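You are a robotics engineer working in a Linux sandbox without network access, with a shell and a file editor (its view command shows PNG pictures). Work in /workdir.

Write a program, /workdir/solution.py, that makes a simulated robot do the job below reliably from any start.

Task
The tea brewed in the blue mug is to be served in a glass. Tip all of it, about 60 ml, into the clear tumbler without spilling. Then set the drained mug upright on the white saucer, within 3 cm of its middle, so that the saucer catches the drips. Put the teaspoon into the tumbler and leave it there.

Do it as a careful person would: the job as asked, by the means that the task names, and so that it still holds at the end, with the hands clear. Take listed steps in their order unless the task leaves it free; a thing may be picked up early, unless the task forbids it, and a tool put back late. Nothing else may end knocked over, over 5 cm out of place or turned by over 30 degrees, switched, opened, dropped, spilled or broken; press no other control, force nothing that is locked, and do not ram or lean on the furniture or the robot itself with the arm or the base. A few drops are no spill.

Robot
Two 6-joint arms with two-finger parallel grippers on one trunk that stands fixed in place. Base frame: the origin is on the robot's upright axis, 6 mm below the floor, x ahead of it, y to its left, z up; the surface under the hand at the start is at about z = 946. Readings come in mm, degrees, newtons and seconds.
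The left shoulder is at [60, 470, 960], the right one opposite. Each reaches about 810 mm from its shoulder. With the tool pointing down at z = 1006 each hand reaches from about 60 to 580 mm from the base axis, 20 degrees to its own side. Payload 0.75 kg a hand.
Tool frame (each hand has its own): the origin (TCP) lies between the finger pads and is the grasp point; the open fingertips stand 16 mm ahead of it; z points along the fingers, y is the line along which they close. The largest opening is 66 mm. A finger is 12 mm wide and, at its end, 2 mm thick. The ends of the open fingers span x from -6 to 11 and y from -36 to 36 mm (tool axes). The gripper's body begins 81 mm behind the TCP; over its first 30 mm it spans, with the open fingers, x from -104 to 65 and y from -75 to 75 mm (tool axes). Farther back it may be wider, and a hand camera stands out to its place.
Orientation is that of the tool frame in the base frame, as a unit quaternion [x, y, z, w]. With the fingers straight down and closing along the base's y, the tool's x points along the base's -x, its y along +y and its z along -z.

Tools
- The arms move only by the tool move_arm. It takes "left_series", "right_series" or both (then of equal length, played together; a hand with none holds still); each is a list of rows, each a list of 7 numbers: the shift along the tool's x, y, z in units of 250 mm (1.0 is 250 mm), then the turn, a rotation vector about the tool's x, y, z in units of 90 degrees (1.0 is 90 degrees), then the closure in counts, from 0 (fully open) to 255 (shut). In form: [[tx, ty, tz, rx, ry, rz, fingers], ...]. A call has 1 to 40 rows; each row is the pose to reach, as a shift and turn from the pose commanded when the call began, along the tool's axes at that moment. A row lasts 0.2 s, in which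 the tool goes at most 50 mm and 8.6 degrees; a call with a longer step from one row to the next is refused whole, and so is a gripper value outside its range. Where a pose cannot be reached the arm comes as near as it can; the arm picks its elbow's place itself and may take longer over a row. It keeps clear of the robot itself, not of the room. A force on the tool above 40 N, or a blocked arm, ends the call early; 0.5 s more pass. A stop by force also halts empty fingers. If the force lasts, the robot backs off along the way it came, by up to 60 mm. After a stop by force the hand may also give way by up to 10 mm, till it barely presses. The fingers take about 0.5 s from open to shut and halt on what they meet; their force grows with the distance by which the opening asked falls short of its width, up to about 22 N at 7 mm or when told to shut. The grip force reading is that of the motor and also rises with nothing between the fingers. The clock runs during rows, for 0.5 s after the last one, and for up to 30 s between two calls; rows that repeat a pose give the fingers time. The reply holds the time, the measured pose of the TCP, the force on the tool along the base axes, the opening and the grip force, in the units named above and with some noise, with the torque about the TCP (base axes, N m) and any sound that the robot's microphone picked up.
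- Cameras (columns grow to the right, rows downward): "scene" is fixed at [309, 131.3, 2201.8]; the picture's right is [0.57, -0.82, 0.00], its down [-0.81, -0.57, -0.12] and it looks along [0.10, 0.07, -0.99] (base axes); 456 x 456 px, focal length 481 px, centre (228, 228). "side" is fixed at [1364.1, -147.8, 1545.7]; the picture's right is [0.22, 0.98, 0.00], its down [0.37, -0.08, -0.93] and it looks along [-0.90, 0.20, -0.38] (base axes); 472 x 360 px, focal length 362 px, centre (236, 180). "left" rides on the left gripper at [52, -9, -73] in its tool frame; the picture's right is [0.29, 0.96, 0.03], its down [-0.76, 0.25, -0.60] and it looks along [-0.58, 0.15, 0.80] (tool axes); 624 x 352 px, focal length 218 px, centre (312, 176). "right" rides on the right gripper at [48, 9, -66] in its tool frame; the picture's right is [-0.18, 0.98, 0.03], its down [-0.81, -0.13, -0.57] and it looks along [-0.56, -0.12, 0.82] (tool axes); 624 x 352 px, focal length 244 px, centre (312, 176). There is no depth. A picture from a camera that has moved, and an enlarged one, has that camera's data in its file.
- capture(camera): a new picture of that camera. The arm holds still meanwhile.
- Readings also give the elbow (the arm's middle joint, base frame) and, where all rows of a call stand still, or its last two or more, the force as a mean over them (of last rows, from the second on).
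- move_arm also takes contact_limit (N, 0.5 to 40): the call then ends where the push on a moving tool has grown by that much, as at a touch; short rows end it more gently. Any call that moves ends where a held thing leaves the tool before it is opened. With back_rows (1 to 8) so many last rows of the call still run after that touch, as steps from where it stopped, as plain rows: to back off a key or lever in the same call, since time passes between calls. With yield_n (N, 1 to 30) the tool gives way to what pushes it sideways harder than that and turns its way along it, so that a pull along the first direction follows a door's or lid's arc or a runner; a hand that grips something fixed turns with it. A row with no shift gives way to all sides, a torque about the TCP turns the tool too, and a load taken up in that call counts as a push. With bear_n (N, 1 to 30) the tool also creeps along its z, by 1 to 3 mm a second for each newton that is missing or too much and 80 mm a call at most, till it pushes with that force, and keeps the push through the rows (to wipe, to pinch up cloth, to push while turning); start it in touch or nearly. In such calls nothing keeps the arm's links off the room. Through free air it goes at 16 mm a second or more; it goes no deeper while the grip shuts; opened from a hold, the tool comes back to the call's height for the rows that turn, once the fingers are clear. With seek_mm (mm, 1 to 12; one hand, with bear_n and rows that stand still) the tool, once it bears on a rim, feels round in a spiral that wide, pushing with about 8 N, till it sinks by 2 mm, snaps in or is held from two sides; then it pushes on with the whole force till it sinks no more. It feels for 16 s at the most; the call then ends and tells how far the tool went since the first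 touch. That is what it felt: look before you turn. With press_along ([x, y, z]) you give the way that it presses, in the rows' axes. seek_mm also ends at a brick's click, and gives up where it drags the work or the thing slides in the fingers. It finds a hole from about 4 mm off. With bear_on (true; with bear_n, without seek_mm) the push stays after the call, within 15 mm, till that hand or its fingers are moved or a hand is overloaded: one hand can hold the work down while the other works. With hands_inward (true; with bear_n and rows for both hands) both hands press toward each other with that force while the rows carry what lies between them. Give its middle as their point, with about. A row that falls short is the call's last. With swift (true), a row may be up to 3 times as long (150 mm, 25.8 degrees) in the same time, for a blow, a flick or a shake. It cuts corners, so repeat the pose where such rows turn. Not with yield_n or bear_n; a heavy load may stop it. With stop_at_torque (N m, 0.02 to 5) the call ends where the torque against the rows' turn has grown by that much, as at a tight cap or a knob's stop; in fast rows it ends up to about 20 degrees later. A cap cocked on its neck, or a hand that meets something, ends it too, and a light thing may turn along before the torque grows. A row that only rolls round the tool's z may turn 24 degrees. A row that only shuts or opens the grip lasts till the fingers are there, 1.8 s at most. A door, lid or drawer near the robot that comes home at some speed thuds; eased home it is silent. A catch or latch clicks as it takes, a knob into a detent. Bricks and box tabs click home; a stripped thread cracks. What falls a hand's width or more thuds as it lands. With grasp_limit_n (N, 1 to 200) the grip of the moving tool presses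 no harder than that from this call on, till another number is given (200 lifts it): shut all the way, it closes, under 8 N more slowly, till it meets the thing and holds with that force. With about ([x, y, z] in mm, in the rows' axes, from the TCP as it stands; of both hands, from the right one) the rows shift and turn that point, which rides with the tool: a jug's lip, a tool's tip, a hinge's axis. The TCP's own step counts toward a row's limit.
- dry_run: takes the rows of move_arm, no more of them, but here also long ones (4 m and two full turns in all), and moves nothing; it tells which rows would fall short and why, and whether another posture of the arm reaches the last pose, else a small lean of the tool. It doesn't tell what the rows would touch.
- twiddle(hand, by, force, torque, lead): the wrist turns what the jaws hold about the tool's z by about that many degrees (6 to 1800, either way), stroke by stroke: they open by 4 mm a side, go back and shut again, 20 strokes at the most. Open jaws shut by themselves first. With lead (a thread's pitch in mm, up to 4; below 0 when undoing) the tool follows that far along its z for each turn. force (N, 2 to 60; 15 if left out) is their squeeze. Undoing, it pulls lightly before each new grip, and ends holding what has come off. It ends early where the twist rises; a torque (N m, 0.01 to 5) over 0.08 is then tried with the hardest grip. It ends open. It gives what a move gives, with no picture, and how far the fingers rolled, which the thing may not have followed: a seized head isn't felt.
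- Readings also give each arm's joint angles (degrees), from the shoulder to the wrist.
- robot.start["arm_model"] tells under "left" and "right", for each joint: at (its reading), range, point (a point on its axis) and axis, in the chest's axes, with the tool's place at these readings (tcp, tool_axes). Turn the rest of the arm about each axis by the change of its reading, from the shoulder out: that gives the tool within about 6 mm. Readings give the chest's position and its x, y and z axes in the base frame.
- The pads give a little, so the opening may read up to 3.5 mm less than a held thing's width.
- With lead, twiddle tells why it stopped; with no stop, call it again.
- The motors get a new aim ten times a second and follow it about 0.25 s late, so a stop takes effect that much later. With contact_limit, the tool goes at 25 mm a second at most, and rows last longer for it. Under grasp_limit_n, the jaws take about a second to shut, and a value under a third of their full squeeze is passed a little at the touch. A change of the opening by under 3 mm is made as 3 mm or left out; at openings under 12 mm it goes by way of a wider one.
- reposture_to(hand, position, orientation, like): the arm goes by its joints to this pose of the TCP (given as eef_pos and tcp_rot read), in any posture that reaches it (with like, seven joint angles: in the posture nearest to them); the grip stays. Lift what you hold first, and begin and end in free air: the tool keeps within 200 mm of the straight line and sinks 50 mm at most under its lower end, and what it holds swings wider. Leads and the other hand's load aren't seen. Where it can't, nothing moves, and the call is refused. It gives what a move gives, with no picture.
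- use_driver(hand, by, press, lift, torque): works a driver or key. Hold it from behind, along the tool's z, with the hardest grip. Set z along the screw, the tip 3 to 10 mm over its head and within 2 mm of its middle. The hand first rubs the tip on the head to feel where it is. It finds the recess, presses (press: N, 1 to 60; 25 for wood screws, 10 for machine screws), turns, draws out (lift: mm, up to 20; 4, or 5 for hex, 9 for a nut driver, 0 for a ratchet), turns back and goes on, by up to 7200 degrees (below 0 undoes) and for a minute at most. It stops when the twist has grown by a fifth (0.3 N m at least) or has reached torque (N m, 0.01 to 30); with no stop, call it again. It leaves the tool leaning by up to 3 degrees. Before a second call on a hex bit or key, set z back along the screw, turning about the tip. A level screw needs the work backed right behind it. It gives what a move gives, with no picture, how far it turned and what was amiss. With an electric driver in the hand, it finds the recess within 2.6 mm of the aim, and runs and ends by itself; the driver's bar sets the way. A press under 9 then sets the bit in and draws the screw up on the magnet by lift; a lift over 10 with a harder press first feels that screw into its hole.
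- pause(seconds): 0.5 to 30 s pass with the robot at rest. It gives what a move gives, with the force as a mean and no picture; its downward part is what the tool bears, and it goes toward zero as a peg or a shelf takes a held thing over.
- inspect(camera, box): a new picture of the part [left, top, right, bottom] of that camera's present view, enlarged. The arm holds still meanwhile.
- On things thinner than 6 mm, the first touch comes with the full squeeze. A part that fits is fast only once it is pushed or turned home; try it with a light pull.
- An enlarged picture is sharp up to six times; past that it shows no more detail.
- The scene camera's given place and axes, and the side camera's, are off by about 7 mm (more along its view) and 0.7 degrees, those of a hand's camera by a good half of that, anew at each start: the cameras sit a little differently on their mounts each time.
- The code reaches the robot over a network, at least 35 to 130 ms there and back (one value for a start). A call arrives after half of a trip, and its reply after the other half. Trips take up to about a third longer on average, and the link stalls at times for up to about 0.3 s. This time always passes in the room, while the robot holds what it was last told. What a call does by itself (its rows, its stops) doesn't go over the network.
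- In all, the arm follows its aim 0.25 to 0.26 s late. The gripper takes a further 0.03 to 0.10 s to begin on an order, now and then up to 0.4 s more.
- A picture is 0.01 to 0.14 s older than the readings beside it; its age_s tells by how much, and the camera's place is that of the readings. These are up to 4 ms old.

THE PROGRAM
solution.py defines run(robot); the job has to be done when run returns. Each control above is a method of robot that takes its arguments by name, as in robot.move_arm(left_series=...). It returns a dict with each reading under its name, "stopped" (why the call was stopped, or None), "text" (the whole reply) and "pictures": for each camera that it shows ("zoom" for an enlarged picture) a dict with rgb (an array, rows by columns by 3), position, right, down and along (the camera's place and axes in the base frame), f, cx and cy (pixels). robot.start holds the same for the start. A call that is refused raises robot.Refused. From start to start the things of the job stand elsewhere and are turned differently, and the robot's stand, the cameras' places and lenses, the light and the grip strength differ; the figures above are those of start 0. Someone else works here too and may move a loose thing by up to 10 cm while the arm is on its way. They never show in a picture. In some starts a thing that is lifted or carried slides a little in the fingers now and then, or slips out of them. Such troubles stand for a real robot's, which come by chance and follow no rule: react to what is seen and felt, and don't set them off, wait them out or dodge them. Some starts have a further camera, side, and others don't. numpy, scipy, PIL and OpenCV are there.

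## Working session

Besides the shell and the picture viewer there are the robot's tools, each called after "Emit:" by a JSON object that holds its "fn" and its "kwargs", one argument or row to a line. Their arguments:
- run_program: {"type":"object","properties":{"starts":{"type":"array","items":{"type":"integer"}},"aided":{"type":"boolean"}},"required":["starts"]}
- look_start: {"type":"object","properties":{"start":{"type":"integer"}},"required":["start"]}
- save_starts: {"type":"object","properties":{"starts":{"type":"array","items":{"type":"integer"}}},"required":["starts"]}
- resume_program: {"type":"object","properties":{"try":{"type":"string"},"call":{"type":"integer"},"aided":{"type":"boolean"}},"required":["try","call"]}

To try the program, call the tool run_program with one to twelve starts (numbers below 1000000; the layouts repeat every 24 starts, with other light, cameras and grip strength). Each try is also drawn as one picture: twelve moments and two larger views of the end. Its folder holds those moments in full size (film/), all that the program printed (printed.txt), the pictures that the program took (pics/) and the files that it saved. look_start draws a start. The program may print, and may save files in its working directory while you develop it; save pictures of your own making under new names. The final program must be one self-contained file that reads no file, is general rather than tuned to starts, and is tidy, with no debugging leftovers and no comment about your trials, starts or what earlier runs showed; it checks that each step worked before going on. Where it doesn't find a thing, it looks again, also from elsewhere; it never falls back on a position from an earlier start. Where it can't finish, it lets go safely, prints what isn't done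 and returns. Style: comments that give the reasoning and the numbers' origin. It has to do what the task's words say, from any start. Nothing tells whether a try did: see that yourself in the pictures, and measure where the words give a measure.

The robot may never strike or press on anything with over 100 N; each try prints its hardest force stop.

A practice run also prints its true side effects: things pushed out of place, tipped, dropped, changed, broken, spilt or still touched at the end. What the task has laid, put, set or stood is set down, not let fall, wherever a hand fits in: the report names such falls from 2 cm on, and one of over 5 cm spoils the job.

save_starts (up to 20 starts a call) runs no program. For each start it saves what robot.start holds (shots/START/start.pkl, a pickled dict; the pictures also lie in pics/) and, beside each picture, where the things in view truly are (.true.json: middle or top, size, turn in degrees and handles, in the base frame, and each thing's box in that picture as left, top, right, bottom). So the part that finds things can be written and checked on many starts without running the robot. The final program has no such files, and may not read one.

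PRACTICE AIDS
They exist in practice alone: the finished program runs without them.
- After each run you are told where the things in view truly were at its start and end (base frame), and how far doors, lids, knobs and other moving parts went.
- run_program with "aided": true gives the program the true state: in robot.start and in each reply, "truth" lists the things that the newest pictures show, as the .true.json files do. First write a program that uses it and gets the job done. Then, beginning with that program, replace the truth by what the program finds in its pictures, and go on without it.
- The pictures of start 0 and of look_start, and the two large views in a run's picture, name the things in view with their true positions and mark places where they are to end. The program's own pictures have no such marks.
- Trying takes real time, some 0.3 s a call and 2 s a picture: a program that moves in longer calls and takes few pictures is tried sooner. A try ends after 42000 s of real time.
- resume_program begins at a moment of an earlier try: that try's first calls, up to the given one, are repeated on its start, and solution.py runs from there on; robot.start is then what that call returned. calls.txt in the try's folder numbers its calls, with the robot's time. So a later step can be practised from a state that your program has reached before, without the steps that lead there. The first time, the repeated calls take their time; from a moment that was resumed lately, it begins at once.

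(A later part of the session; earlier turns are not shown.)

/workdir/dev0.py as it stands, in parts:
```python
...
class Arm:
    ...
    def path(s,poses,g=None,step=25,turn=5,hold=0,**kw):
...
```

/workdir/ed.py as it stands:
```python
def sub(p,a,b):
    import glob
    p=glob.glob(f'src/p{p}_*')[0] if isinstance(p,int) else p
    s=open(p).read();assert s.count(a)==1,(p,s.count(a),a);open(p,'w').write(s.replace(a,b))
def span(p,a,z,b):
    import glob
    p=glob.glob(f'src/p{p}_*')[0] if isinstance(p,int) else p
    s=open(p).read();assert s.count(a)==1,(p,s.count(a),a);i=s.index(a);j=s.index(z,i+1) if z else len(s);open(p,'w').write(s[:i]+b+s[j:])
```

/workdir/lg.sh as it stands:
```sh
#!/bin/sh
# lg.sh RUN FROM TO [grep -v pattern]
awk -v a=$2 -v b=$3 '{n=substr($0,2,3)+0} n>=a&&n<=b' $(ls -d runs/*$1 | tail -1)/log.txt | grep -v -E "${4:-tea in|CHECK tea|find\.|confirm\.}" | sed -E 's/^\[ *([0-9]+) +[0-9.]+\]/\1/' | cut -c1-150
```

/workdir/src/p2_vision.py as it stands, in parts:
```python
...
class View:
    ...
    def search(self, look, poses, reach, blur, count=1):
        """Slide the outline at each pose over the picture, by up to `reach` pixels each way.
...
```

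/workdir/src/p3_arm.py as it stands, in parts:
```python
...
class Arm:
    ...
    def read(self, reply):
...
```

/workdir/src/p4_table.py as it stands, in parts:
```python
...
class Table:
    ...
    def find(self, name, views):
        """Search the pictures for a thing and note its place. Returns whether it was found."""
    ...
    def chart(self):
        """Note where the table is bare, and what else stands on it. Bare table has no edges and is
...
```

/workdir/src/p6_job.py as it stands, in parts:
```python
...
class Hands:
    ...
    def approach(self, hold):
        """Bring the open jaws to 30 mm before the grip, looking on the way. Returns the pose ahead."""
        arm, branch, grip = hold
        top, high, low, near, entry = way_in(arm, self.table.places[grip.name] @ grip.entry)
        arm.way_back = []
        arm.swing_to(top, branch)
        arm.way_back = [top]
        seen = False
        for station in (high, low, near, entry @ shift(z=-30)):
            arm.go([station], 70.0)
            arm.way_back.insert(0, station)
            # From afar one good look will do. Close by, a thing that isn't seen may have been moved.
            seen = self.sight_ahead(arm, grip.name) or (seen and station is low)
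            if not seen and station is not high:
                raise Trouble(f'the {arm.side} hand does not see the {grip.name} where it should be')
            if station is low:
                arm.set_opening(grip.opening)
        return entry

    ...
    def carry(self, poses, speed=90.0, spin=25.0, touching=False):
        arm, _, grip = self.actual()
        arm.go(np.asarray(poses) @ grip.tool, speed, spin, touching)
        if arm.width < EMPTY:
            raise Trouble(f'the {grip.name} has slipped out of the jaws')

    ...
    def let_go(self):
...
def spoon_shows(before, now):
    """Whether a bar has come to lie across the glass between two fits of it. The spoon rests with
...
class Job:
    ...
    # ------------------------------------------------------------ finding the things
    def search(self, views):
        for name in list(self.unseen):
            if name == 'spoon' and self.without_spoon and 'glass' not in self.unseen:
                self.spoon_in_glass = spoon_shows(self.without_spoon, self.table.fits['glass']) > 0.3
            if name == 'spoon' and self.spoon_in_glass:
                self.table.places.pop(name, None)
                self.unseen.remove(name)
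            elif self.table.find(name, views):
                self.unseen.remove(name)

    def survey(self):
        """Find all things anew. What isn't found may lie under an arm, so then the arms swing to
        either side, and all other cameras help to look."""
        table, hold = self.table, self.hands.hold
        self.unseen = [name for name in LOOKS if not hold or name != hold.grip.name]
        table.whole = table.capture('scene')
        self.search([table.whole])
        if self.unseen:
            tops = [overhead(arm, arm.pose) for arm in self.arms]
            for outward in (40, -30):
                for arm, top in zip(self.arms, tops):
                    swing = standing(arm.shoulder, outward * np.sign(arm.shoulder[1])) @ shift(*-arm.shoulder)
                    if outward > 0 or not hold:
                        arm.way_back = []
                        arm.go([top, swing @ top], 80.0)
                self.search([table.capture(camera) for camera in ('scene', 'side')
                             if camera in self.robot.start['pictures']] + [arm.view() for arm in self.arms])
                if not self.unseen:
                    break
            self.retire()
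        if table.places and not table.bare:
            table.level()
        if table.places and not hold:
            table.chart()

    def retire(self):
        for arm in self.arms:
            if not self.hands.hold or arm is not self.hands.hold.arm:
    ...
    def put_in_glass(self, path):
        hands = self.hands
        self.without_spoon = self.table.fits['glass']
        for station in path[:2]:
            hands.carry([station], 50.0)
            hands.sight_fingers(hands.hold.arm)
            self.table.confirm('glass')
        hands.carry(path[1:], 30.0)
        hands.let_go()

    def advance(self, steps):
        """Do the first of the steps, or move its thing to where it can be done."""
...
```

```bash
cd /workdir && ./lg.sh 035_start26 95 135 'fit ' | cut -c1-200 | head -70; cat runs/035_start26/printed.txt | tail -20 | cut -c1-300; ls runs/035_start26 | grep -v '^[fhzps][0-9]'
```

```text
95  open 16.0 16.0
96  move l 2 at [554 305 956] off [-0.3 0 2.8 -0.2 -0.3 0.2] q [-15 19 85 -10 58 -12] w 16.0 T
97  move l 3 at [554 305 956] off [-0.1 0 6.6 -0.3 -0.4 0.3] q [-15 19 85 -10 58 -12] w 16.0 T
99  open 0.0 5.1
100 == lift
101    TRUTH teaspoon [536, 309, 995] 178 3 [987, 1003] [[555, 309, 995]]
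101  move l 6 at [556 305 1005] off [1.3 -0.3 1.0 -0.1 -0.6 -0.1] q [-15 18 78 -9 66 -14] w 5.1 
101   held spoon [547.6 302.2 992.9] tilt 0.6 yaw -179.6 TRUE-BELIEF [0.9 -0.2 0.1] TIP [1 0 1]
101 plan inf 1.0 None
101 plan 1.28 1.0 (1, '[420 320 940]')
101 == put_aside
102    TRUTH teaspoon [408, 331, 995] -92 3 [985, 1006] [[409, 350, 996]]
102  move l 18 at [417 329 1004] off [-0.6 0.3 -0.1 -0.2 -0.2 -0.3] q [-32 -1 103 21 74 -128] w 5.1 
102   held spoon [419.4 320.3 991.9] tilt 0.3 yaw -90.3 TRUE-BELIEF [1.0 3.7 1.1] TIP [-2 4 -3]
102 == set_down
103    TRUTH teaspoon [406, 332, 959] -92 5 [948, 971] [[407, 351, 960]]
103  move l 5 at [415 330 968] off [-2.5 1.7 -3.1 0.5 0.8 0.1] q [-32 2 108 22 69 -130] w 5.1 
104    TRUTH teaspoon [410, 329, 963] -92 4 [952, 974] [[411, 349, 963]]
104  move l 1 at [419 327 971] off [1.3 -0.8 0.3 0.2 0.1 -0.3] q [-32 2 107 22 69 -130] w 5.1 
105    TRUTH teaspoon [408, 330, 958] -92 4 [946, 969] [[409, 350, 958]]
105  move l 2 at [416 328 966] off [-0.9 -0.1 -0.8 0.3 0.4 -0.1] q [-32 2 108 22 68 -130] w 5.1 T
106    TRUTH teaspoon [408, 331, 952] -92 5 [940, 963] [[408, 350, 952]]
106  move l 2 at [416 328 960] off [-1.2 0.3 -2.7 0.5 0.6 -0.1] q [-32 2 108 22 67 -131] w 5.1 T
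107    TRUTH teaspoon [408, 331, 950] -92 6 [939, 961] [[409, 350, 951]]
107  move l 1 at [417 328 958] off [-0.9 0.3 -0.6 0.3 0.4 -0.1] q [-32 2 109 22 67 -131] w 5.1 T
108    TRUTH teaspoon [406, 331, 952] -100 77 [931, 973] [[409, 350, 951]]
108  move l 2 at [418 329 956] off [0.1 0.4 1.4 0.4 0.1 -0.2] q [-32 2 109 22 66 -131] w 1.9 T
109    TRUTH teaspoon [407, 331, 952] -100 76 [931, 973] [[410, 350, 951]]
109  move l 3 at [419 329 956] off [1.3 0.6 4.5 0.3 -0.5 -0.3] q [-32 2 109 23 65 -131] w 1.9 T
110  move l 4 at [419 329 955] off [1.7 0.6 8.2 0 -0.9 -0.3] q [-32 2 110 23 65 -132] w 1.9 T
111    TRUTH teaspoon [408, 331, 952] -100 76 [931, 973] [[411, 350, 951]]
111 == let_go
112    TRUTH teaspoon [410, 330, 949] -122 18 [937, 961] [[420, 346, 949]]
112  open 18.0 17.3
113  move l 8 at [409 317 999] off [1.4 -0.6 1.6 -0.3 -1.0 -0.1] q [-35 -1 105 22 72 -132] w 17.9 
114  open 0.0 0.0
115  move l 3 at [406 317 1027] off [-1.3 -0.9 1.3 -0.3 -0.6 -0.3] q [-35 -3 101 22 77 -129] w 0.0 
116  move l 10 at [405 320 1176] off [1.0 0.2 -3.6 0.1 -0.1 0.2] q [-35 0 69 22 106 -119] w 0.0 
117  open 66.0 65.9
118  swing l at [299 470 1158] off [-1.0 0.3 0.5 0.4 -0.5 0.4] q [0 -22 92 1 109 1]
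118 == survey
120 find saucer ('[595.6 -181.0 940.0]', '0.0', 'above', '3.1')
121 find glass ('[481.5 111.0 940.0]', '0', 'above', '-0.4')
123 find mug ('[593.8 -181.8 946.0]', '-108.8', 'above', '5.9')
124 find spoon ('[421.1 322.8 940.0]', '-123.5', 'above', '0.0')
124   tea in mug
124 CHECK tea_shows 0.29993224143981934
124   tea in glass
124 CHECK tea_shows 0.6241540908813477
124 == advance
124 best_hold 1.84 left 1 spoon p[-26 0 18] z[0.47 0 -0.88] x[-0.88 0 -0.47] serves=True
124 HOLD left 1 spoon p[-26 0 18] z[0.47 0 -0.88] x[-0.88 0 -0.47] serves=True
124 == take
125  swing l at [414 368 1178] off [1.6 0.4 -1.9 0.1 0.4 0.6] q [-1 2 68 -29 111 87]
126  move l 8 at [425 367 1074] off [-1.7 -0.3 -1.7 0 0.7 -0.1] q [-1 2 89 -27 93 98] w 65.9 
128   learn left d [-3.2 -2.0 -2.7 -0.3 1.1 -0.5] res [0.2 2.6 3.6 0 -3.1 1.2] slip  sc 4.0
129  move l 4 at [433 367 1025] off [-0.7 -0.2 -0.9 -0.1 0.8 0.1] q [-1 4 95 -27 85 102] w 65.9 
131   learn left d [1.3 1.8 2.9 0 0.2 0.2] res [0 -1.2 -1.2 -0.6 -1.5 0.2] slip  sc 2.6
132  open 28.0 28.2
133  move l 3 at [438 367 996] off [0.3 0.8 -1.4 -0.2 0.5 0.2] q [-1 5 99 -27 79 104] w 28.2 
135   learn left d [0.3 0.1 0 0 0 -0.1] res [1.1 -0.5 -1.4 0 -2.6 1.3] slip  sc 2.4
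Trouble: the spoon has slipped out of the jaws
Trouble: the left arm stopped in row 1 (left hand): the held thing left the tool; the commanded pose is now the measured one
Trouble: the spoon is not to be seen
Trouble: the spoon is not to be seen
Trouble: the spoon is not to be seen
Trouble: the spoon is not to be seen
Not done: put the spoon into the tumbler
clock 349.7 calls 387
calls.txt
film
film.png
log.txt
pics
printed.txt
solution.py
texts.pkl
```

```bash
cd /workdir && cat src/p2_vision.py
```

```text
# ---------------------------------------------------------------- outlines
# An outline function takes the camera's place in the thing's frame. It returns points on the
# edges seen from there, and for each the direction across the edge (square to the line of
# sight) in which the thing's shade (see View.shade) falls.
def across(points, tangents, eye, outward):
    normals = unit(np.cross(tangents, points - eye))
    return normals * np.where(np.sum(normals * outward, 1) < 0, -1, 1)[:, None]


def ring(radius, height, eye, n=60):
    out = heading(np.arange(n) * 360.0 / n)
    points = radius * out + height * UP
    return points, across(points, np.cross(UP, out), eye, out)


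def joined(parts):
    return tuple(np.concatenate(column) for column in zip(*parts))


def handle_line(n):
    return np.insert(resampled(HANDLE, n), 1, 0.0, axis=1)


def mug_outline(eye):
    parts = []
    # The rim is rounded by 2 mm and the foot by 3 mm; each bounds the mug on its own side only.
    for radius, height, fillet, side in ((MUG_R, MUG_H - 2, 2.0, 1), (MUG_FOOT_R, 3.0, 3.0, -1)):
        points, normals = ring(radius - fillet, height, eye)
        seen = side * normals[:, 2] > 0
        parts.append(((points + fillet * normals)[seen], normals[seen]))
    if unit(eye - MUG_H * UP)[2] > 0.3:
        # From above, the blue glaze ends against the white inside.
        points, normals = ring(MUG_R - 1.8, MUG_H, eye)
        parts.append((points, -normals))
    away = np.hypot(eye[0], eye[1])
    flare = MUG_FOOT_R + (MUG_R - MUG_FOOT_R) * eye[2] / MUG_H     # the wall's cone at the eye's height
    if away > flare + 1:
        along = np.linspace(0.1, 0.95, int(3 + 22 * away / np.linalg.norm(eye - MUG_H / 2 * UP)))[:, None]
        for side in (-1, 1):
            out = heading(bearing(eye) + side * np.degrees(np.arccos(flare / away)))
            wall = (MUG_R - MUG_FOOT_R) * out + MUG_H * UP
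            points = MUG_FOOT_R * out + along * wall
            parts.append((points, across(points, wall, eye, out)))
    points, normals = joined(parts)

    # Where handle and body overlap in the picture, blue meets blue and there is no edge.
    line = handle_line(30)
    gaps = np.linalg.norm(np.cross(unit(points - eye)[:, None], line - eye), axis=2)
    free = gaps.min(1) > HANDLE_HALF[1] + 2
    parts = [(points[free], normals[free])]
    tangents = unit(np.gradient(line, axis=0))
    wide = np.array([0.0, 1.0, 0.0])
    thick = np.cross(tangents, wide)
    for side in (-1, 1):
        normals = side * unit(np.cross(tangents, line - eye))
        a, b = HANDLE_HALF[0] * np.sum(normals * thick, 1), HANDLE_HALF[1] * normals[:, 1]
        bulge = HANDLE_HALF[0] * a[:, None] * thick + HANDLE_HALF[1] * b[:, None] * wide
        points = line + bulge / np.hypot(a, b)[:, None]
        sight = unit(points - eye)
        probe = points[:, None] + np.arange(-120, 120, 4.0)[:, None] * sight[:, None]
        on_body = ((np.hypot(probe[..., 0], probe[..., 1]) < MUG_R + 2)
                   & (np.abs(probe[..., 2] - MUG_H / 2) < MUG_H / 2 + 2)).any(1)
        beside = unit(points + 2 * normals - eye)
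        on_handle = np.linalg.norm(np.cross(beside[:, None], line - eye), axis=2).min(1) < 5.5
        parts.append((points[~on_body & ~on_handle], normals[~on_body & ~on_handle]))
    return joined(parts)


def glass_outline(eye):
    """Clear glass shows only its rim, as a dark ring 2.4 mm wide."""
    points, normals = ring(GLASS_R - 2.4, GLASS_H - 1, eye)
    return joined([ring(GLASS_R, GLASS_H - 1, eye), (points, -normals)])


def saucer_outline(eye):
    return ring(SAUCER_R, SAUCER_H, eye, 120)


def spoon_outline(eye):
    parts = []
    for side in (-1, 1):
        points = resampled(SPOON * (1, side, 1), 55)
        # Seen from the side, the bowl's belly bulges out under its near edge. Its sections are
        # half ellipses, 0.7 times as deep as their half width.
        toward = (eye - points * (1, 0, 1)) * (1, side, 1)
        down = np.maximum(np.arctan2(0.7 * toward[:, 1], toward[:, 2]), 0)
        half = np.abs(points[:, 1])
        points += np.c_[0 * half, side * half * (np.cos(down) - 1), -0.7 * half * np.sin(down)]
        tangents = np.gradient(points, axis=0)
        parts.append((points, across(points, tangents, eye, side * np.cross(eye - points, tangents))))
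    return joined(parts)


def finger_corners(side, opening, length):
    """Corners of one finger's end and of its section `length` mm behind it, in the tool frame.

    A finger is a wedge, 9.7 x 1.3 mm at its end. Per mm from there it widens by 0.26 mm to each
    side, its back rises by 0.3 mm and its inner face recedes by 0.05 mm, as the hand cameras show.
    """
    corners = []
    for s in (0.0, length):
        half, inner, outer = 4.85 + 0.26 * s, opening / 2 + 0.05 * s, opening / 2 + 1.3 + 0.3 * s
        corners += [(TIP[0] + x, side * y, TIP[2] - s)
                    for x, y in ((half, inner), (half, outer), (-half, outer), (-half, inner))]
    return np.array(corners)


def fingers_outline(opening):
    """Outline function for the fingers' last 38 mm, where their edges are straight."""
    edges = [(i, i + 4, 20) for i in range(4)] + [(0, 3, 6), (1, 2, 6)]

    def outline(eye):
        parts = []
        for side in (-1, 1):
            corners = finger_corners(side, opening, 38.0)
            for i, j, n in edges:
                normal = unit(np.cross(corners[j] - corners[i], corners[i] - eye))
                rest = (corners - corners[i]) @ normal
                if rest.max() < 0.05 or rest.min() > -0.05:
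                    points = corners[i] + np.linspace(0.08, 0.92, n)[:, None] * (corners[j] - corners[i])
                    parts.append((points, np.tile(-np.sign(rest.sum()) * normal, (n, 1))))
        return joined(parts)
    return outline


# For each thing: its outline, the shade in which it stands out, and the least step of that
# shade that counts as an edge (white china on a pale table gives very little).
LOOKS = {'saucer': (saucer_outline, 'pale', 0.025), 'glass': (glass_outline, 'dark', 0.10),
         'mug': (mug_outline, 'blue', 0.10), 'spoon': (spoon_outline, 'detail', 0.2)}


def mug_patches(eye):
    """What shows blue of the mug, as convex sets of points to be painted in turn, each with its value."""
    line = handle_line(12)
    bar = np.array([(x, y, z) for x, z in ((3, 3), (3, -3), (-3, 3), (-3, -3)) for y in (-6, 6)])
    patches = [(np.vstack([a + bar, b + bar]), 1) for a, b in zip(line, line[1:])]
    out = heading(np.arange(0, 360, 10.0))
    patches.append((np.vstack([MUG_FOOT_R * out + UP, MUG_R * out + (MUG_H - 1) * UP]), 1))
    return patches + [((MUG_R - 1.8) * out + MUG_H * UP, 0)] * bool(eye[2] > MUG_H)


def finger_patches(opening):
    """Likewise for the dark fingers. The hand behind them is dark too, so it takes a margin of
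    10 mm that has to be light to tell where they end."""
    pair = [finger_corners(side, opening, 50.0) for side in (-1, 1)]
    cube = np.array(list(itertools.product((-10, 10), repeat=3)))[:, None]
    root = np.vstack([finger_corners(side, opening, s)[4:] for side in (-1, 1) for s in (55.0, 65.0)])
    patches = [(np.vstack(np.vstack(pair) + cube), -1), (np.vstack(pair), 0), (pair[0], 1), (pair[1], 1),
               (np.vstack(root + cube), 0)]
    return lambda eye: patches


def counted_from(frame, look):
    """The same look with another frame of the thing as its origin."""
    outline, kind, step = look
    back = inv(frame)

    def moved(eye):
        points, normals = outline(apply(frame, eye[None])[0])
        return apply(back, points), normals @ back[:3, :3].T
    return moved, kind, step


def disc(size):
    return cv2.getStructuringElement(cv2.MORPH_ELLIPSE, (size, size))


def values_at(image, pixels):
    at = np.round(np.clip(pixels, 0, np.array(image.shape[1::-1]) - 1)).astype(int)
    return image[at[..., 1], at[..., 0]]


class Fit:
    """A fitted pose, its information matrix (for twists as in nudged), the share of the outline
    that lies in free view, and the share of that part on which an edge was found."""

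    def __init__(self, pose, information, in_view, support):
        self.pose, self.information, self.in_view, self.support = pose, information, in_view, support


class View:
    """A picture with its camera; `hidden` marks the pixels that the robot itself covers."""

    def __init__(self, rgb, pose, f, centre):
        self.rgb, self.pose, self.f, self.centre = np.asarray(rgb), pose, f, np.asarray(centre, float)
        self.hidden = np.zeros(self.rgb.shape[:2], np.uint8)

    @classmethod
    def of(cls, picture):
        pose = shift(*picture['position'])
        axes = np.stack([picture[k] for k in ('right', 'down', 'along')], 1)
        pose[:3, :3] = Rotation.from_matrix(axes).as_matrix()
        # The given centre counts from the picture's corner, array indices from a pixel's middle.
        return cls(picture['rgb'], pose, picture['f'], (picture['cx'] - 0.5, picture['cy'] - 0.5))

    def local(self, points):
        return (points - self.pose[:3, 3]) @ self.pose[:3, :3]

    def project(self, points):
        p = self.local(points)
        return self.centre + self.f * p[..., :2] / np.maximum(p[..., 2:], 1.0)

    def ray(self, pixel):
        return self.pose[:3, :3] @ np.append((pixel - self.centre) / self.f, 1.0)

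    def at_height(self, pixel, z):
        ray = self.ray(pixel)
        return self.pose[:3, 3] + ray * (z - self.pose[2, 3]) / ray[2]

    def from_above(self, low, high, z, grain):
        """The same rays as a camera looking straight down would see them, `grain` mm a pixel at
        height z. In it a level shape looks the same wherever it lies."""
        eye = self.pose[:3, 3]
        x, y = np.meshgrid(np.arange(low[0], high[0], grain), np.arange(high[1], low[1], -grain))
        pixels = self.project(np.stack([x, y, np.full_like(x, z)], -1)).astype(np.float32)
        rgb = cv2.remap(self.rgb, pixels, None, cv2.INTER_LINEAR, borderMode=cv2.BORDER_REPLICATE)
        view = View(rgb, shift(*eye) @ turn('x', 180), (eye[2] - z) / grain,
                    ((eye[0] - low[0]) / grain, (high[1] - eye[1]) / grain))
        view.hidden = cv2.remap(self.hidden, pixels, None, cv2.INTER_NEAREST, borderValue=1)
        return view

    def shade(self, kind):
        """Logarithms make steps independent of brightness and colour cast; 12 tames the grain."""
        logs = np.log(self.rgb.astype(np.float32) + 12)
        r, g, b = np.moveaxis(logs, 2, 0)
        if kind == 'detail':
            # Polished steel may be lighter or darker than the table, but it is full of sharp detail,
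            # which table and shadows lack. Closing fills the smooth spots between.
            sharp = cv2.morphologyEx(cv2.GaussianBlur(logs, (0, 0), 0.7), cv2.MORPH_GRADIENT, disc(3)).mean(2)
            grain = np.median(sharp[self.hidden == 0]) if not self.hidden.all() else 0.0
            sharp = np.clip((sharp - grain) / (0.12 + 2 * grain), 0, 1) ** 1.5 * (self.hidden == 0)
            return cv2.erode(cv2.dilate(sharp, disc(17)), disc(19))
        if kind == 'blue':
            # Cut off at the table's level, so that the brown tea makes no edge of its own.
            return np.maximum(b - (r + g) / 2, -0.3)
        return {'dark': -(r + g) / 2, 'pale': b, 'brown': r - b}[kind]

    def excess(self, kind):
        """The shade counted from the table's, which fills most of an overhead picture."""
        shade, free = self.shade(kind), self.hidden == 0
        return shade - (np.percentile(shade[free], 40) if free.any() else 0.0)

    def shows(self, pixels, border=3):
        inside = (pixels >= border) & (pixels < np.array(self.hidden.shape[::-1]) - border)
        return inside.all(-1) & (values_at(self.hidden, pixels) == 0)

    def trace(self, outline, pose):
        """The outline at that pose: points in space, their pixels, and normals in the picture."""
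        points, normals = outline((inv(pose) @ self.pose)[:3, 3])
        points, normals = apply(pose, points), normals @ pose[:3, :3].T
        pixels = self.project(points)
        return points, pixels, unit(self.project(points + 0.1 * normals) - pixels)

    def slopes(self, kind, step, blur):
        """Direction in which the shade falls at each pixel: of length 1 at edges, near 0 elsewhere.
        Soft changes, such as a lamp's glare, are taken out first."""
        shade = self.shade(kind)
        shade = cv2.GaussianBlur(shade, (0, 0), blur) - cv2.GaussianBlur(shade, (0, 0), 4 * blur)
        dv, du = np.gradient(shade)
        weight = (self.hidden == 0) / np.sqrt(du ** 2 + dv ** 2 + (0.4 * step / blur) ** 2)
        return np.dstack([-du * weight, -dv * weight]).astype(np.float32)

    def search(self, look, poses, reach, blur, count=1):
        """Slide the outline at each pose over the picture, by up to `reach` pixels each way.
        Returns the best places as (agreement from -1 to 1, pose), best first."""
        outline, kind, step = look
        stride = max(1, int(blur))
        reach = np.broadcast_to(np.asarray(reach, int) // stride * stride, 2)
        size = np.array(self.hidden.shape[::-1])
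        field = np.pad(self.slopes(kind, step, blur), [(2 * reach[1],) * 2, (2 * reach[0],) * 2, (0, 0)])
        du, dv = np.ascontiguousarray(np.moveaxis(field, 2, 0))
        best = which = None
        for k, pose in enumerate(poses):
            _, pixels, normals = self.trace(outline, pose)
            score = np.zeros(2 * reach[::-1] // stride + 1, np.float32)
            for (u, v), (a, b) in zip(np.round(pixels).astype(int) + reach, normals.astype(np.float32)):
                if 0 <= u < size[0] + 2 * reach[0] and 0 <= v < size[1] + 2 * reach[1]:
                    window = np.s_[v:v + 2 * reach[1] + 1:stride, u:u + 2 * reach[0] + 1:stride]
                    score += a * du[window] + b * dv[window]
            score /= len(pixels)
            if best is None:
                best, which = score, np.zeros(score.shape, int)
            which[score > best] = k
            best = np.maximum(best, score)
        found = []
        for _ in range(count):
            v, u = np.unravel_index(np.argmax(best), best.shape)
            pose = poses[which[v, u]]
            depth = self.local(self.trace(outline, pose)[0])[:, 2].mean()
            move = self.pose[:3, :2] @ (np.array([u, v]) * stride - reach) * depth / self.f
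            found.append((float(best[v, u]), shift(*move) @ pose))
            cv2.circle(best, (int(u), int(v)), int(40 * self.f / depth / stride), -1.0, -1)
        return found

    def cover(self, likeness, patches, poses, reach, believed):
        """Slide a filled shape at each pose over the picture, by up to `reach` mm each way. likeness
        runs from -1 to 1 for each pixel. Returns the best place as (agreement from -1 to 1, pose)."""
        scale = self.f / self.local(believed[:3, 3])[2]
        field = cv2.resize((likeness * (self.hidden == 0)).astype(np.float32), None, fx=1 / scale, fy=1 / scale,
                           interpolation=cv2.INTER_AREA)
        padded, (rows, columns) = np.pad(field, reach), field.shape
        found = []
        for pose in poses:
            shape = np.zeros_like(field)
            for points, value in patches((inv(pose) @ self.pose)[:3, 3]):
                corners = 16 * ((self.project(apply(pose, points)) + 0.5) / scale - 0.5)
                cv2.fillConvexPoly(shape, cv2.convexHull(corners.astype(np.int32)), value, shift=4)
            _, score, _, (u, v) = cv2.minMaxLoc(cv2.matchTemplate(padded, shape, cv2.TM_CCORR))
            # Less than 200 square mm in view prove little.
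            area = np.abs(shape[padded[v:v + rows, u:u + columns] != 0]).sum() + 200
            # Where the picture leaves a turn open, the believed one wins: 10 degrees cost 50 square mm.
            found.append((score - 0.5 * np.sum(twist_between(believed, pose)[3:] ** 2), score / area,
                          shift(*self.pose[:3, :2] @ (u - reach, v - reach)) @ pose))
        return max(found, key=first)[1:]

    def edges(self, shade, step, pixels, normals, reach):
        """Offset along each normal to the best edge within `reach` pixels, and whether there is one."""
        t = np.arange(-reach - 1.5, reach + 1.6, 0.5)
        at = (pixels[:, None] + t[:, None] * normals[:, None]).astype(np.float32)
        values = cv2.remap(shade, at, None, cv2.INTER_LINEAR, borderMode=cv2.BORDER_REPLICATE)
        fall, t = values[:, :-4] - values[:, 4:], t[2:-2]
        peak = (fall[:, 1:-1] >= fall[:, :-2]) & (fall[:, 1:-1] >= fall[:, 2:])
        # Of two like edges the nearer wins.
        k = 1 + np.argmax(peak * fall[:, 1:-1] * (1 - 0.5 * (t[1:-1] / reach) ** 2), 1)
        rows = np.arange(len(k))
        a, b, c = fall[rows, k - 1], fall[rows, k], fall[rows, k + 1]
        offset = t[k] + np.clip(0.25 * (c - a) / np.maximum(2 * b - a - c, 1e-6), -0.25, 0.25)
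        return offset, peak[rows, k - 1] & (b > 0.6 * step)

    def fit(self, look, guess, sigma, slack=4.0):
        """Draw the outline onto the picture's edges, from a guess within `slack` mm of them.
        sigma holds how far each part of the twist may plausibly be from the guess."""
        outline, kind, step = look
        shade = cv2.GaussianBlur(self.shade(kind), (0, 0), 0.9)
        prior = np.diag(np.asarray(sigma, float) ** -2)
        pose, information = guess, np.zeros((6, 6))
        for share in (1, 1, 0.8, 0.65, 0.5, 0.4, 0.3, 0.25, 0.2):
            points, pixels, normals = self.trace(outline, pose)
            free = self.shows(pixels)
            if free.sum() < 12:
                return Fit(guess, np.zeros((6, 6)), 0.0, 0.0)
            points, pixels, normals = points[free], pixels[free], normals[free]
            scale = self.f / self.local(points)[:, 2].mean()
            reach = max(2.5, share * slack * scale)
            offset, found = self.edges(shade, step, pixels, normals, reach)
            pull = np.stack([np.sum((self.project(points + 0.1 * e) - pixels) * normals, 1) / 0.1
                             for e in np.eye(3)], 1)
            jacobian = np.hstack([pull, np.radians(np.cross(points - pose[:3, 3], pull))])
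            # Neighbouring points err together, so a whole outline counts as about 20 measurements,
            # each as good as the model (0.3 mm) and the pixel grid allow.
            noise = np.hypot(0.3 * scale, 0.3)
            move = np.zeros(6)
            for _ in range(3):
                miss = (offset - jacobian @ move) / max(1.5 * noise, 0.3 * reach)
                weight = found / (1 + miss ** 2) ** 2 * 20 / len(free) / noise ** 2
                information = jacobian.T @ (weight[:, None] * jacobian)
                move = np.linalg.solve(information + prior,
                                       jacobian.T @ (weight * offset) - prior @ twist_between(guess, pose))
            pose = nudged(pose, move)
        close = found & (np.abs(offset - jacobian @ move) < 3 * noise)
        return Fit(pose, information, free.mean(), close.mean())
```

```bash
cd /workdir && cat > sg.py <<'EOF'
import glob,re,sys
for run in sys.argv[1:]:
  for d in sorted(glob.glob(f'runs/{run}_*')):
    try: L=open(d+'/log.txt').read().splitlines()
    except: continue
    for i,l in enumerate(L):
        if ' HOLD ' in l and 'spoon' in l:
            g=l.split('spoon ')[1].split(' x[')[0]
            w=None;tl=None;out='';ws=[];t0=None;tip=''
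            for j in range(i+1,len(L)):
                m=L[j]
                if ' HOLD ' in m or '== survey' in m: break
                if 'TRUTH teaspoon' in m and w is None:
                    t=re.search(r'\] (-?\d+) (\d+) \[',m); t0,tl=tl,t.group(2)
                if 'open 0.0' in m and w is None: w=m.split()[-1]
                elif w is not None and ' move ' in m and 'let_go' not in out:
                    x=re.search(r' w ([\d.]+)',m).group(1)
                    if not ws or ws[-1]!=x: ws.append(x)
                if 'TIP' in m and 'let_go' not in out: tip=m.split('TIP')[1]
                if '== put' in m or '== let_go' in m: out+=' '+m.split('== ')[1]
                if 'TROUBLE' in m: out+=' !'+m.split('TROUBLE')[1][:50]
            print(d[5:],g,'tilt',t0,tl,'w',w,' '.join(ws),'tip',tip,out.replace(' let_go',''))
EOF
python3 sg.py 025 026 027 035
```

```text
025_start16 p[-13 2 18] z[0.24 -0.23 -0.94] tilt 14 2 w None  tip   ! in take the left hand does not see the spoon wher
025_start16 p[-5 3 19] z[-0.47 -0.21 -0.86] tilt None 77 w 1.7 1.7 2.0 tip  [-12 -2 6]  put_aside
025_start16 p[-20 0 16] z[0 0 -1.0] tilt None 13 w 5.9 5.9 tip  [-3 6 5]  put_in_glass
025_start20 p[-28 0 16] z[0.24 0 -0.97] tilt None 1 w 6.4 6.4 tip  [0 1 -3]  put_in_glass
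025_start3 p[-23 0 17] z[-0.24 0 -0.97] tilt None 0 w 6.5 0.0 tip   ! in carry the left arm stopped in row 7 (left hand
025_start3 p[-8 3 19] z[0.24 -0.23 -0.94] tilt 18 75 w 1.8 1.8 tip  [-16 5 0]  put_in_glass
025_start4 p[-11 -3 19] z[0.47 0.21 -0.86] tilt 0 0 w None  tip   ! in confirm the spoon is no longer where it was
025_start4 p[-3 -2 18] z[-0.24 0.23 -0.94] tilt None 74 w 2.0 2.0 0.0 tip  [-15 -1 7]  put_aside ! in carry the left arm stopped in row 9 (left hand
025_start4 p[-16 -2 17] z[0.47 0.21 -0.86] tilt None 75 w 2.1 2.0 tip  [-22 22 -9]  put_in_glass
025_start7 p[-8 3 19] z[-0.24 -0.23 -0.94] tilt None 3 w 5.1 5.1 tip  [-3 1 4]  put_aside
025_start7 p[-26 0 18] z[0.47 0 -0.88] tilt None 13 w None  tip   ! in confirm the spoon is no longer where it was
025_start7 p[-15 0 15] z[0.47 0 -0.88] tilt None 7 w 5.1 5.1 tip  [2 0 3]  put_in_glass
025_start8 p[-20 0 16] z[0 0 -1.0] tilt None 1 w 6.2 0.0 tip   ! in carry the left arm stopped in row 6 (left hand
025_start8 p[-26 0 16] z[0 0 -1.0] tilt None 13 w 6.2 6.2 tip  [-9 3 -1]  put_in_glass
026_start0 p[-14 -3 19] z[0.67 0.18 -0.72] tilt 13 73 w 1.9 1.9 tip  [-6 11 -2]  put_in_glass
026_start1 p[-26 0 18] z[0.47 0 -0.88] tilt 0 87 w 1.6 1.6 tip  [-8 13 2]  put_in_glass
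026_start10 p[-2 3 19] z[-0.67 -0.18 -0.72] tilt None 3 w 4.9 4.9 1.8 tip  [-7 4 2]  put_aside
026_start10 p[-26 0 18] z[0.47 0 -0.88] tilt None 7 w 6.2 6.2 tip  [1 -3 1]  put_in_glass
026_start11 p[-23 0 17] z[0.24 0 -0.97] tilt 18 18 w None  tip   ! in confirm the spoon is no longer where it was
026_start11 p[-23 0 17] z[0.24 0 -0.97] tilt None 16 w 6.2 6.2 tip  [-3 -7 5]  put_in_glass
026_start12 p[-8 3 19] z[0.24 -0.23 -0.94] tilt None 2 w 5.2 5.2 tip  [-1 4 6]  put_in_glass
026_start13 p[12 -5 19] z[-0.67 0.35 -0.66] tilt 13 0 w None  tip   ! in confirm the spoon is no longer where it was
026_start13 p[9 -8 19] z[-0.47 0.59 -0.66] tilt 13 44 w 1.9 1.7 1.5 tip  [13 7 10]  put_aside
026_start13 p[-28 0 16] z[0.24 0 -0.97] tilt 18 92 w 1.7 1.7 tip  [-5 -17 5]  put_in_glass
026_start14 p[-31 0 15] z[0.47 0 -0.88] tilt None 1 w 6.4 6.4 tip  [0 -4 5]  put_in_glass
026_start15 p[-16 2 17] z[0.47 -0.21 -0.86] tilt 7 2 w None  tip   ! in confirm the spoon is no longer where it was
026_start15 p[-26 0 16] z[0 0 -1.0] tilt None 0 w 5.9 5.9 tip  [1 4 10]  put_in_glass
026_start2 p[-8 3 19] z[-0.24 -0.23 -0.94] tilt 14 13 w None  tip   ! in take the left hand does not see the spoon wher
026_start2 p[-3 -2 18] z[-0.24 0.23 -0.94] tilt None 13 w 5.0 1.8 tip  [-16 0 4]  put_aside
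026_start2 p[-26 0 18] z[0.47 0 -0.88] tilt 18 85 w 1.4 1.4 tip  [-11 12 8]  put_in_glass
026_start5 p[-5 -3 19] z[-0.47 0.21 -0.86] tilt None 74 w 1.8 1.8 tip  [-17 1 12]  put_aside
026_start5 p[-31 0 15] z[0.47 0 -0.88] tilt 1 86 w 1.6 1.6 0.0 tip  [-17 5 5]  ! in carry the left arm stopped in row 11 (left han
026_start5 p[-23 0 17] z[0.24 0 -0.97] tilt None 18 w 6.2 6.2 tip  [2 -7 3]  put_in_glass
026_start6 p[-26 0 16] z[0 0 -1.0] tilt 18 0 w None  tip   ! in take the right hand does not see the spoon whe
026_start6 p[-8 3 19] z[0.24 -0.23 -0.94] tilt None 78 w 1.6 1.6 tip  [-17 -8 7]  put_in_glass
026_start9 p[-26 0 16] z[0 0 -1.0] tilt None 3 w 6.3 6.3 tip  [-1 2 1]  put_in_glass
027_start17 p[-26 0 18] z[0.47 0 -0.88] tilt 0 0 w None  tip   ! in confirm the spoon is no longer where it was
027_start17 p[-13 0 17] z[0.67 0 -0.74] tilt None 1 w 5.5 5.5 5.8 tip  [-8 -5 -5]  put_in_glass
027_start18 p[-14 3 19] z[0.67 -0.18 -0.72] tilt None 78 w 1.7 1.7 tip  [-17 -10 3]  put_in_glass
027_start19 p[0 7 18] z[0.24 -0.65 -0.72] tilt 18 18 w None  tip   ! in confirm the spoon is no longer where it was
027_start19 p[9 7 18] z[0 -0.67 -0.74] tilt None None w None  tip   ! in take the left hand does not see the spoon wher
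027_start19 p[0 7 18] z[0.24 -0.65 -0.72] tilt None None w None  tip   ! in take the left hand does not see the spoon wher
027_start19 p[9 7 18] z[0 -0.67 -0.74] tilt 18 43 w 5.4 5.4 4.0 4.7 tip  [5 -22 -6]  put_aside
027_start19 p[-13 -2 18] z[0.24 0.23 -0.94] tilt None 6 w 5.0 5.0 1.8 tip  [-7 10 3]  put_in_glass
027_start21 p[-23 0 17] z[0.24 0 -0.97] tilt 0 90 w 1.6 1.6 tip  [-12 0 7]  put_in_glass
027_start22 p[-8 -3 19] z[-0.24 0.23 -0.94] tilt None 15 w 5.1 2.0 2.2 tip  [-9 -15 9]  put_aside
027_start22 p[-26 0 18] z[0.47 0 -0.88] tilt 15 85 w 1.8 1.8 tip  [-7 -10 6]  put_in_glass
027_start23 p[-13 0 17] z[0.67 0 -0.74] tilt 15 9 w None  tip   ! in confirm the spoon is no longer where it was
027_start23 p[-26 0 18] z[0.47 0 -0.88] tilt None 13 w 5.5 5.5 tip  [-11 2 -1]  put_aside
027_start23 p[-20 0 16] z[0 0 -1.0] tilt None 1 w 6.5 6.5 tip  [-2 -4 -1]  put_in_glass
027_start27 p[-23 0 17] z[-0.24 0 -0.97] tilt None 1 w 6.5 6.5 tip  [1 2 -4]  put_aside
027_start27 p[-31 0 15] z[0.47 0 -0.88] tilt None None w 6.5 6.5 6.1 tip  [0 -4 4]  put_in_glass
035_start25 p[-26 0 18] z[0.47 0 -0.88] tilt None 87 w 1.6 1.6 tip  [-9 13 3]  put_in_glass
035_start26 p[-8 -3 19] z[-0.24 0.23 -0.94] tilt None None w 5.1 5.1 1.9 tip  [-2 4 -3]  put_aside
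035_start26 p[-26 0 18] z[0.47 0 -0.88] tilt 13 86 w 1.6 1.6 0.0 tip  [-10 3 -12]  ! in carry the spoon has slipped out of the jaws
035_start31 p[-8 3 19] z[-0.24 -0.23 -0.94] tilt 0 0 w None  tip   ! in take the left hand does not see the spoon wher
035_start31 p[8 -5 20] z[-0.47 0.41 -0.78] tilt None 60 w 1.7 1.7 tip  [-5 10 10]  put_aside
035_start31 p[-28 0 16] z[0.24 0 -0.97] tilt None 14 w 6.0 6.0 tip  [-7 1 5]  put_in_glass
035_start33 p[-26 0 16] z[0 0 -1.0] tilt None 1 w 6.2 6.2 tip  [-3 0 6]  put_in_glass
035_start36 p[-8 3 19] z[0.24 -0.23 -0.94] tilt None 1 w 5.3 5.2 tip  [-5 -2 3]  put_in_glass
035_start40 p[-13 2 18] z[0.24 -0.23 -0.94] tilt 5 74 w 1.8 1.8 tip  [-18 2 9]  put_in_glass
035_start42 p[-14 3 19] z[0.67 -0.18 -0.72] tilt None 75 w 2.1 1.9 tip  [-15 -12 1]  put_in_glass
035_start43 p[-14 3 19] z[0.67 -0.18 -0.72] tilt None None w 5.5 5.5 tip  [-11 2 -1]  put_aside
035_start43 p[-28 0 16] z[0.24 0 -0.97] tilt None 6 w 6.3 6.1 tip  [-2 2 2]  put_in_glass
035_start44 p[-28 0 16] z[0.24 0 -0.97] tilt None 1 w 6.4 6.4 tip  [-4 -2 5]  put_in_glass
035_start47 p[-12 0 17] z[0.67 0 -0.74] tilt None 1 w 5.5 5.5 5.2 tip  [1 11 2]  put_aside
035_start47 p[-20 0 16] z[0 0 -1.0] tilt None None w 6.4 6.4 tip  [0 -3 0]  put_in_glass
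035_start60 p[-8 3 19] z[0.24 -0.23 -0.94] tilt None 3 w 5.5 5.2 tip  [-1 1 0]  put_in_glass
035_start68 p[-28 0 16] z[0.24 0 -0.97] tilt None 0 w 6.2 6.2 tip  [-5 1 1]  put_in_glass
```

```bash
cd /workdir && cp -r src src_bak4 && cat ed.py && PYTHONPATH=. python3 - <<'EOF'
from ed import *
span('p6_job','    def search(self, views):','    def survey(self):','''    def find_spoon(self, views):
        """Look first where it ought to be. One that slipped out of the jaws may have fallen into the glass."""
        shows = bool(self.without_spoon and 'glass' not in self.unseen
                     and spoon_shows(self.without_spoon, self.table.fits['glass']) > 0.3)
        on_table = not (shows and self.spoon_in_glass) and self.table.find('spoon', views)
        self.spoon_in_glass = shows and not on_table
        if self.spoon_in_glass:
            self.table.places.pop('spoon', None)
        return on_table or shows

    def search(self, views):
        for name in list(self.unseen):
            if self.find_spoon(views) if name == 'spoon' else self.table.find(name, views):
                self.unseen.remove(name)

''')
sub('p6_job','''            table.chart()
''','''            table.chart()
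        if self.drained and not (hold or self.unseen or self.spoon_in_glass):
            self.without_spoon = table.fits['glass']
''')
sub('p6_job','''        self.without_spoon = self.table.fits['glass']
        for station''','''        for station''')
sub('p6_job','''        hands.carry(path[1:], 30.0)
        hands.let_go()
''','''        hands.carry(path[1:], 30.0)
        hands.let_go()
        self.spoon_in_glass = True
''')
EOF
grep -n "def survey" -B22 -A3 src/p6_job.py
```

```text
def sub(p,a,b):
    import glob
    p=glob.glob(f'src/p{p}_*')[0] if isinstance(p,int) else p
    s=open(p).read();assert s.count(a)==1,(p,s.count(a),a);open(p,'w').write(s.replace(a,b))
def span(p,a,z,b):
    import glob
    p=glob.glob(f'src/p{p}_*')[0] if isinstance(p,int) else p
    s=open(p).read();assert s.count(a)==1,(p,s.count(a),a);i=s.index(a);j=s.index(z,i+1) if z else len(s);open(p,'w').write(s[:i]+b+s[j:])
268-        self.planner = Planner(self.table, self.arms)
269-        self.hands = Hands(self.table, self.planner)
270-        self.unseen = list(LOOKS)
271-        self.pours, self.drained = 0, False
272-        self.without_spoon, self.spoon_in_glass = None, False
273-        self.steps = [
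274-            Step('tip the tea into the tumbler', 'mug', 'glass', pouring, self.pour, lambda: self.drained),
275-            Step('set the mug on the saucer', 'mug', 'saucer', onto_saucer, self.stand_on_saucer, self.on_saucer),
276-            Step('put the spoon into the tumbler', 'spoon', 'glass', into_glass, self.put_in_glass,
277-                 lambda: self.spoon_in_glass)]
278-
279-    # ------------------------------------------------------------ finding the things
280-    def search(self, views):
281-        for name in list(self.unseen):
282-            if name == 'spoon' and self.without_spoon and 'glass' not in self.unseen:
283-                self.spoon_in_glass = spoon_shows(self.without_spoon, self.table.fits['glass']) > 0.3
284-            if name == 'spoon' and self.spoon_in_glass:
285-                self.table.places.pop(name, None)
286-                self.unseen.remove(name)
287-            elif self.table.find(name, views):
288-                self.unseen.remove(name)
289-
290:    def survey(self):
291-        """Find all things anew. What isn't found may lie under an arm, so then the arms swing to
292-        either side, and all other cameras help to look."""
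293-        table, hold = self.table, self.hands.holdTraceback (most recent call last):
  File "<stdin>", line 2, in <module>
  File "/workdir/ed.py", line 8, in span
    s=open(p).read();assert s.count(a)==1,(p,s.count(a),a);i=s.index(a);j=s.index(z,i+1) if z else len(s);open(p,'w').write(s[:i]+b+s[j:])
      ~~~~^^^
FileNotFoundError: [Errno 2] No such file or directory: 'p6_job'
```

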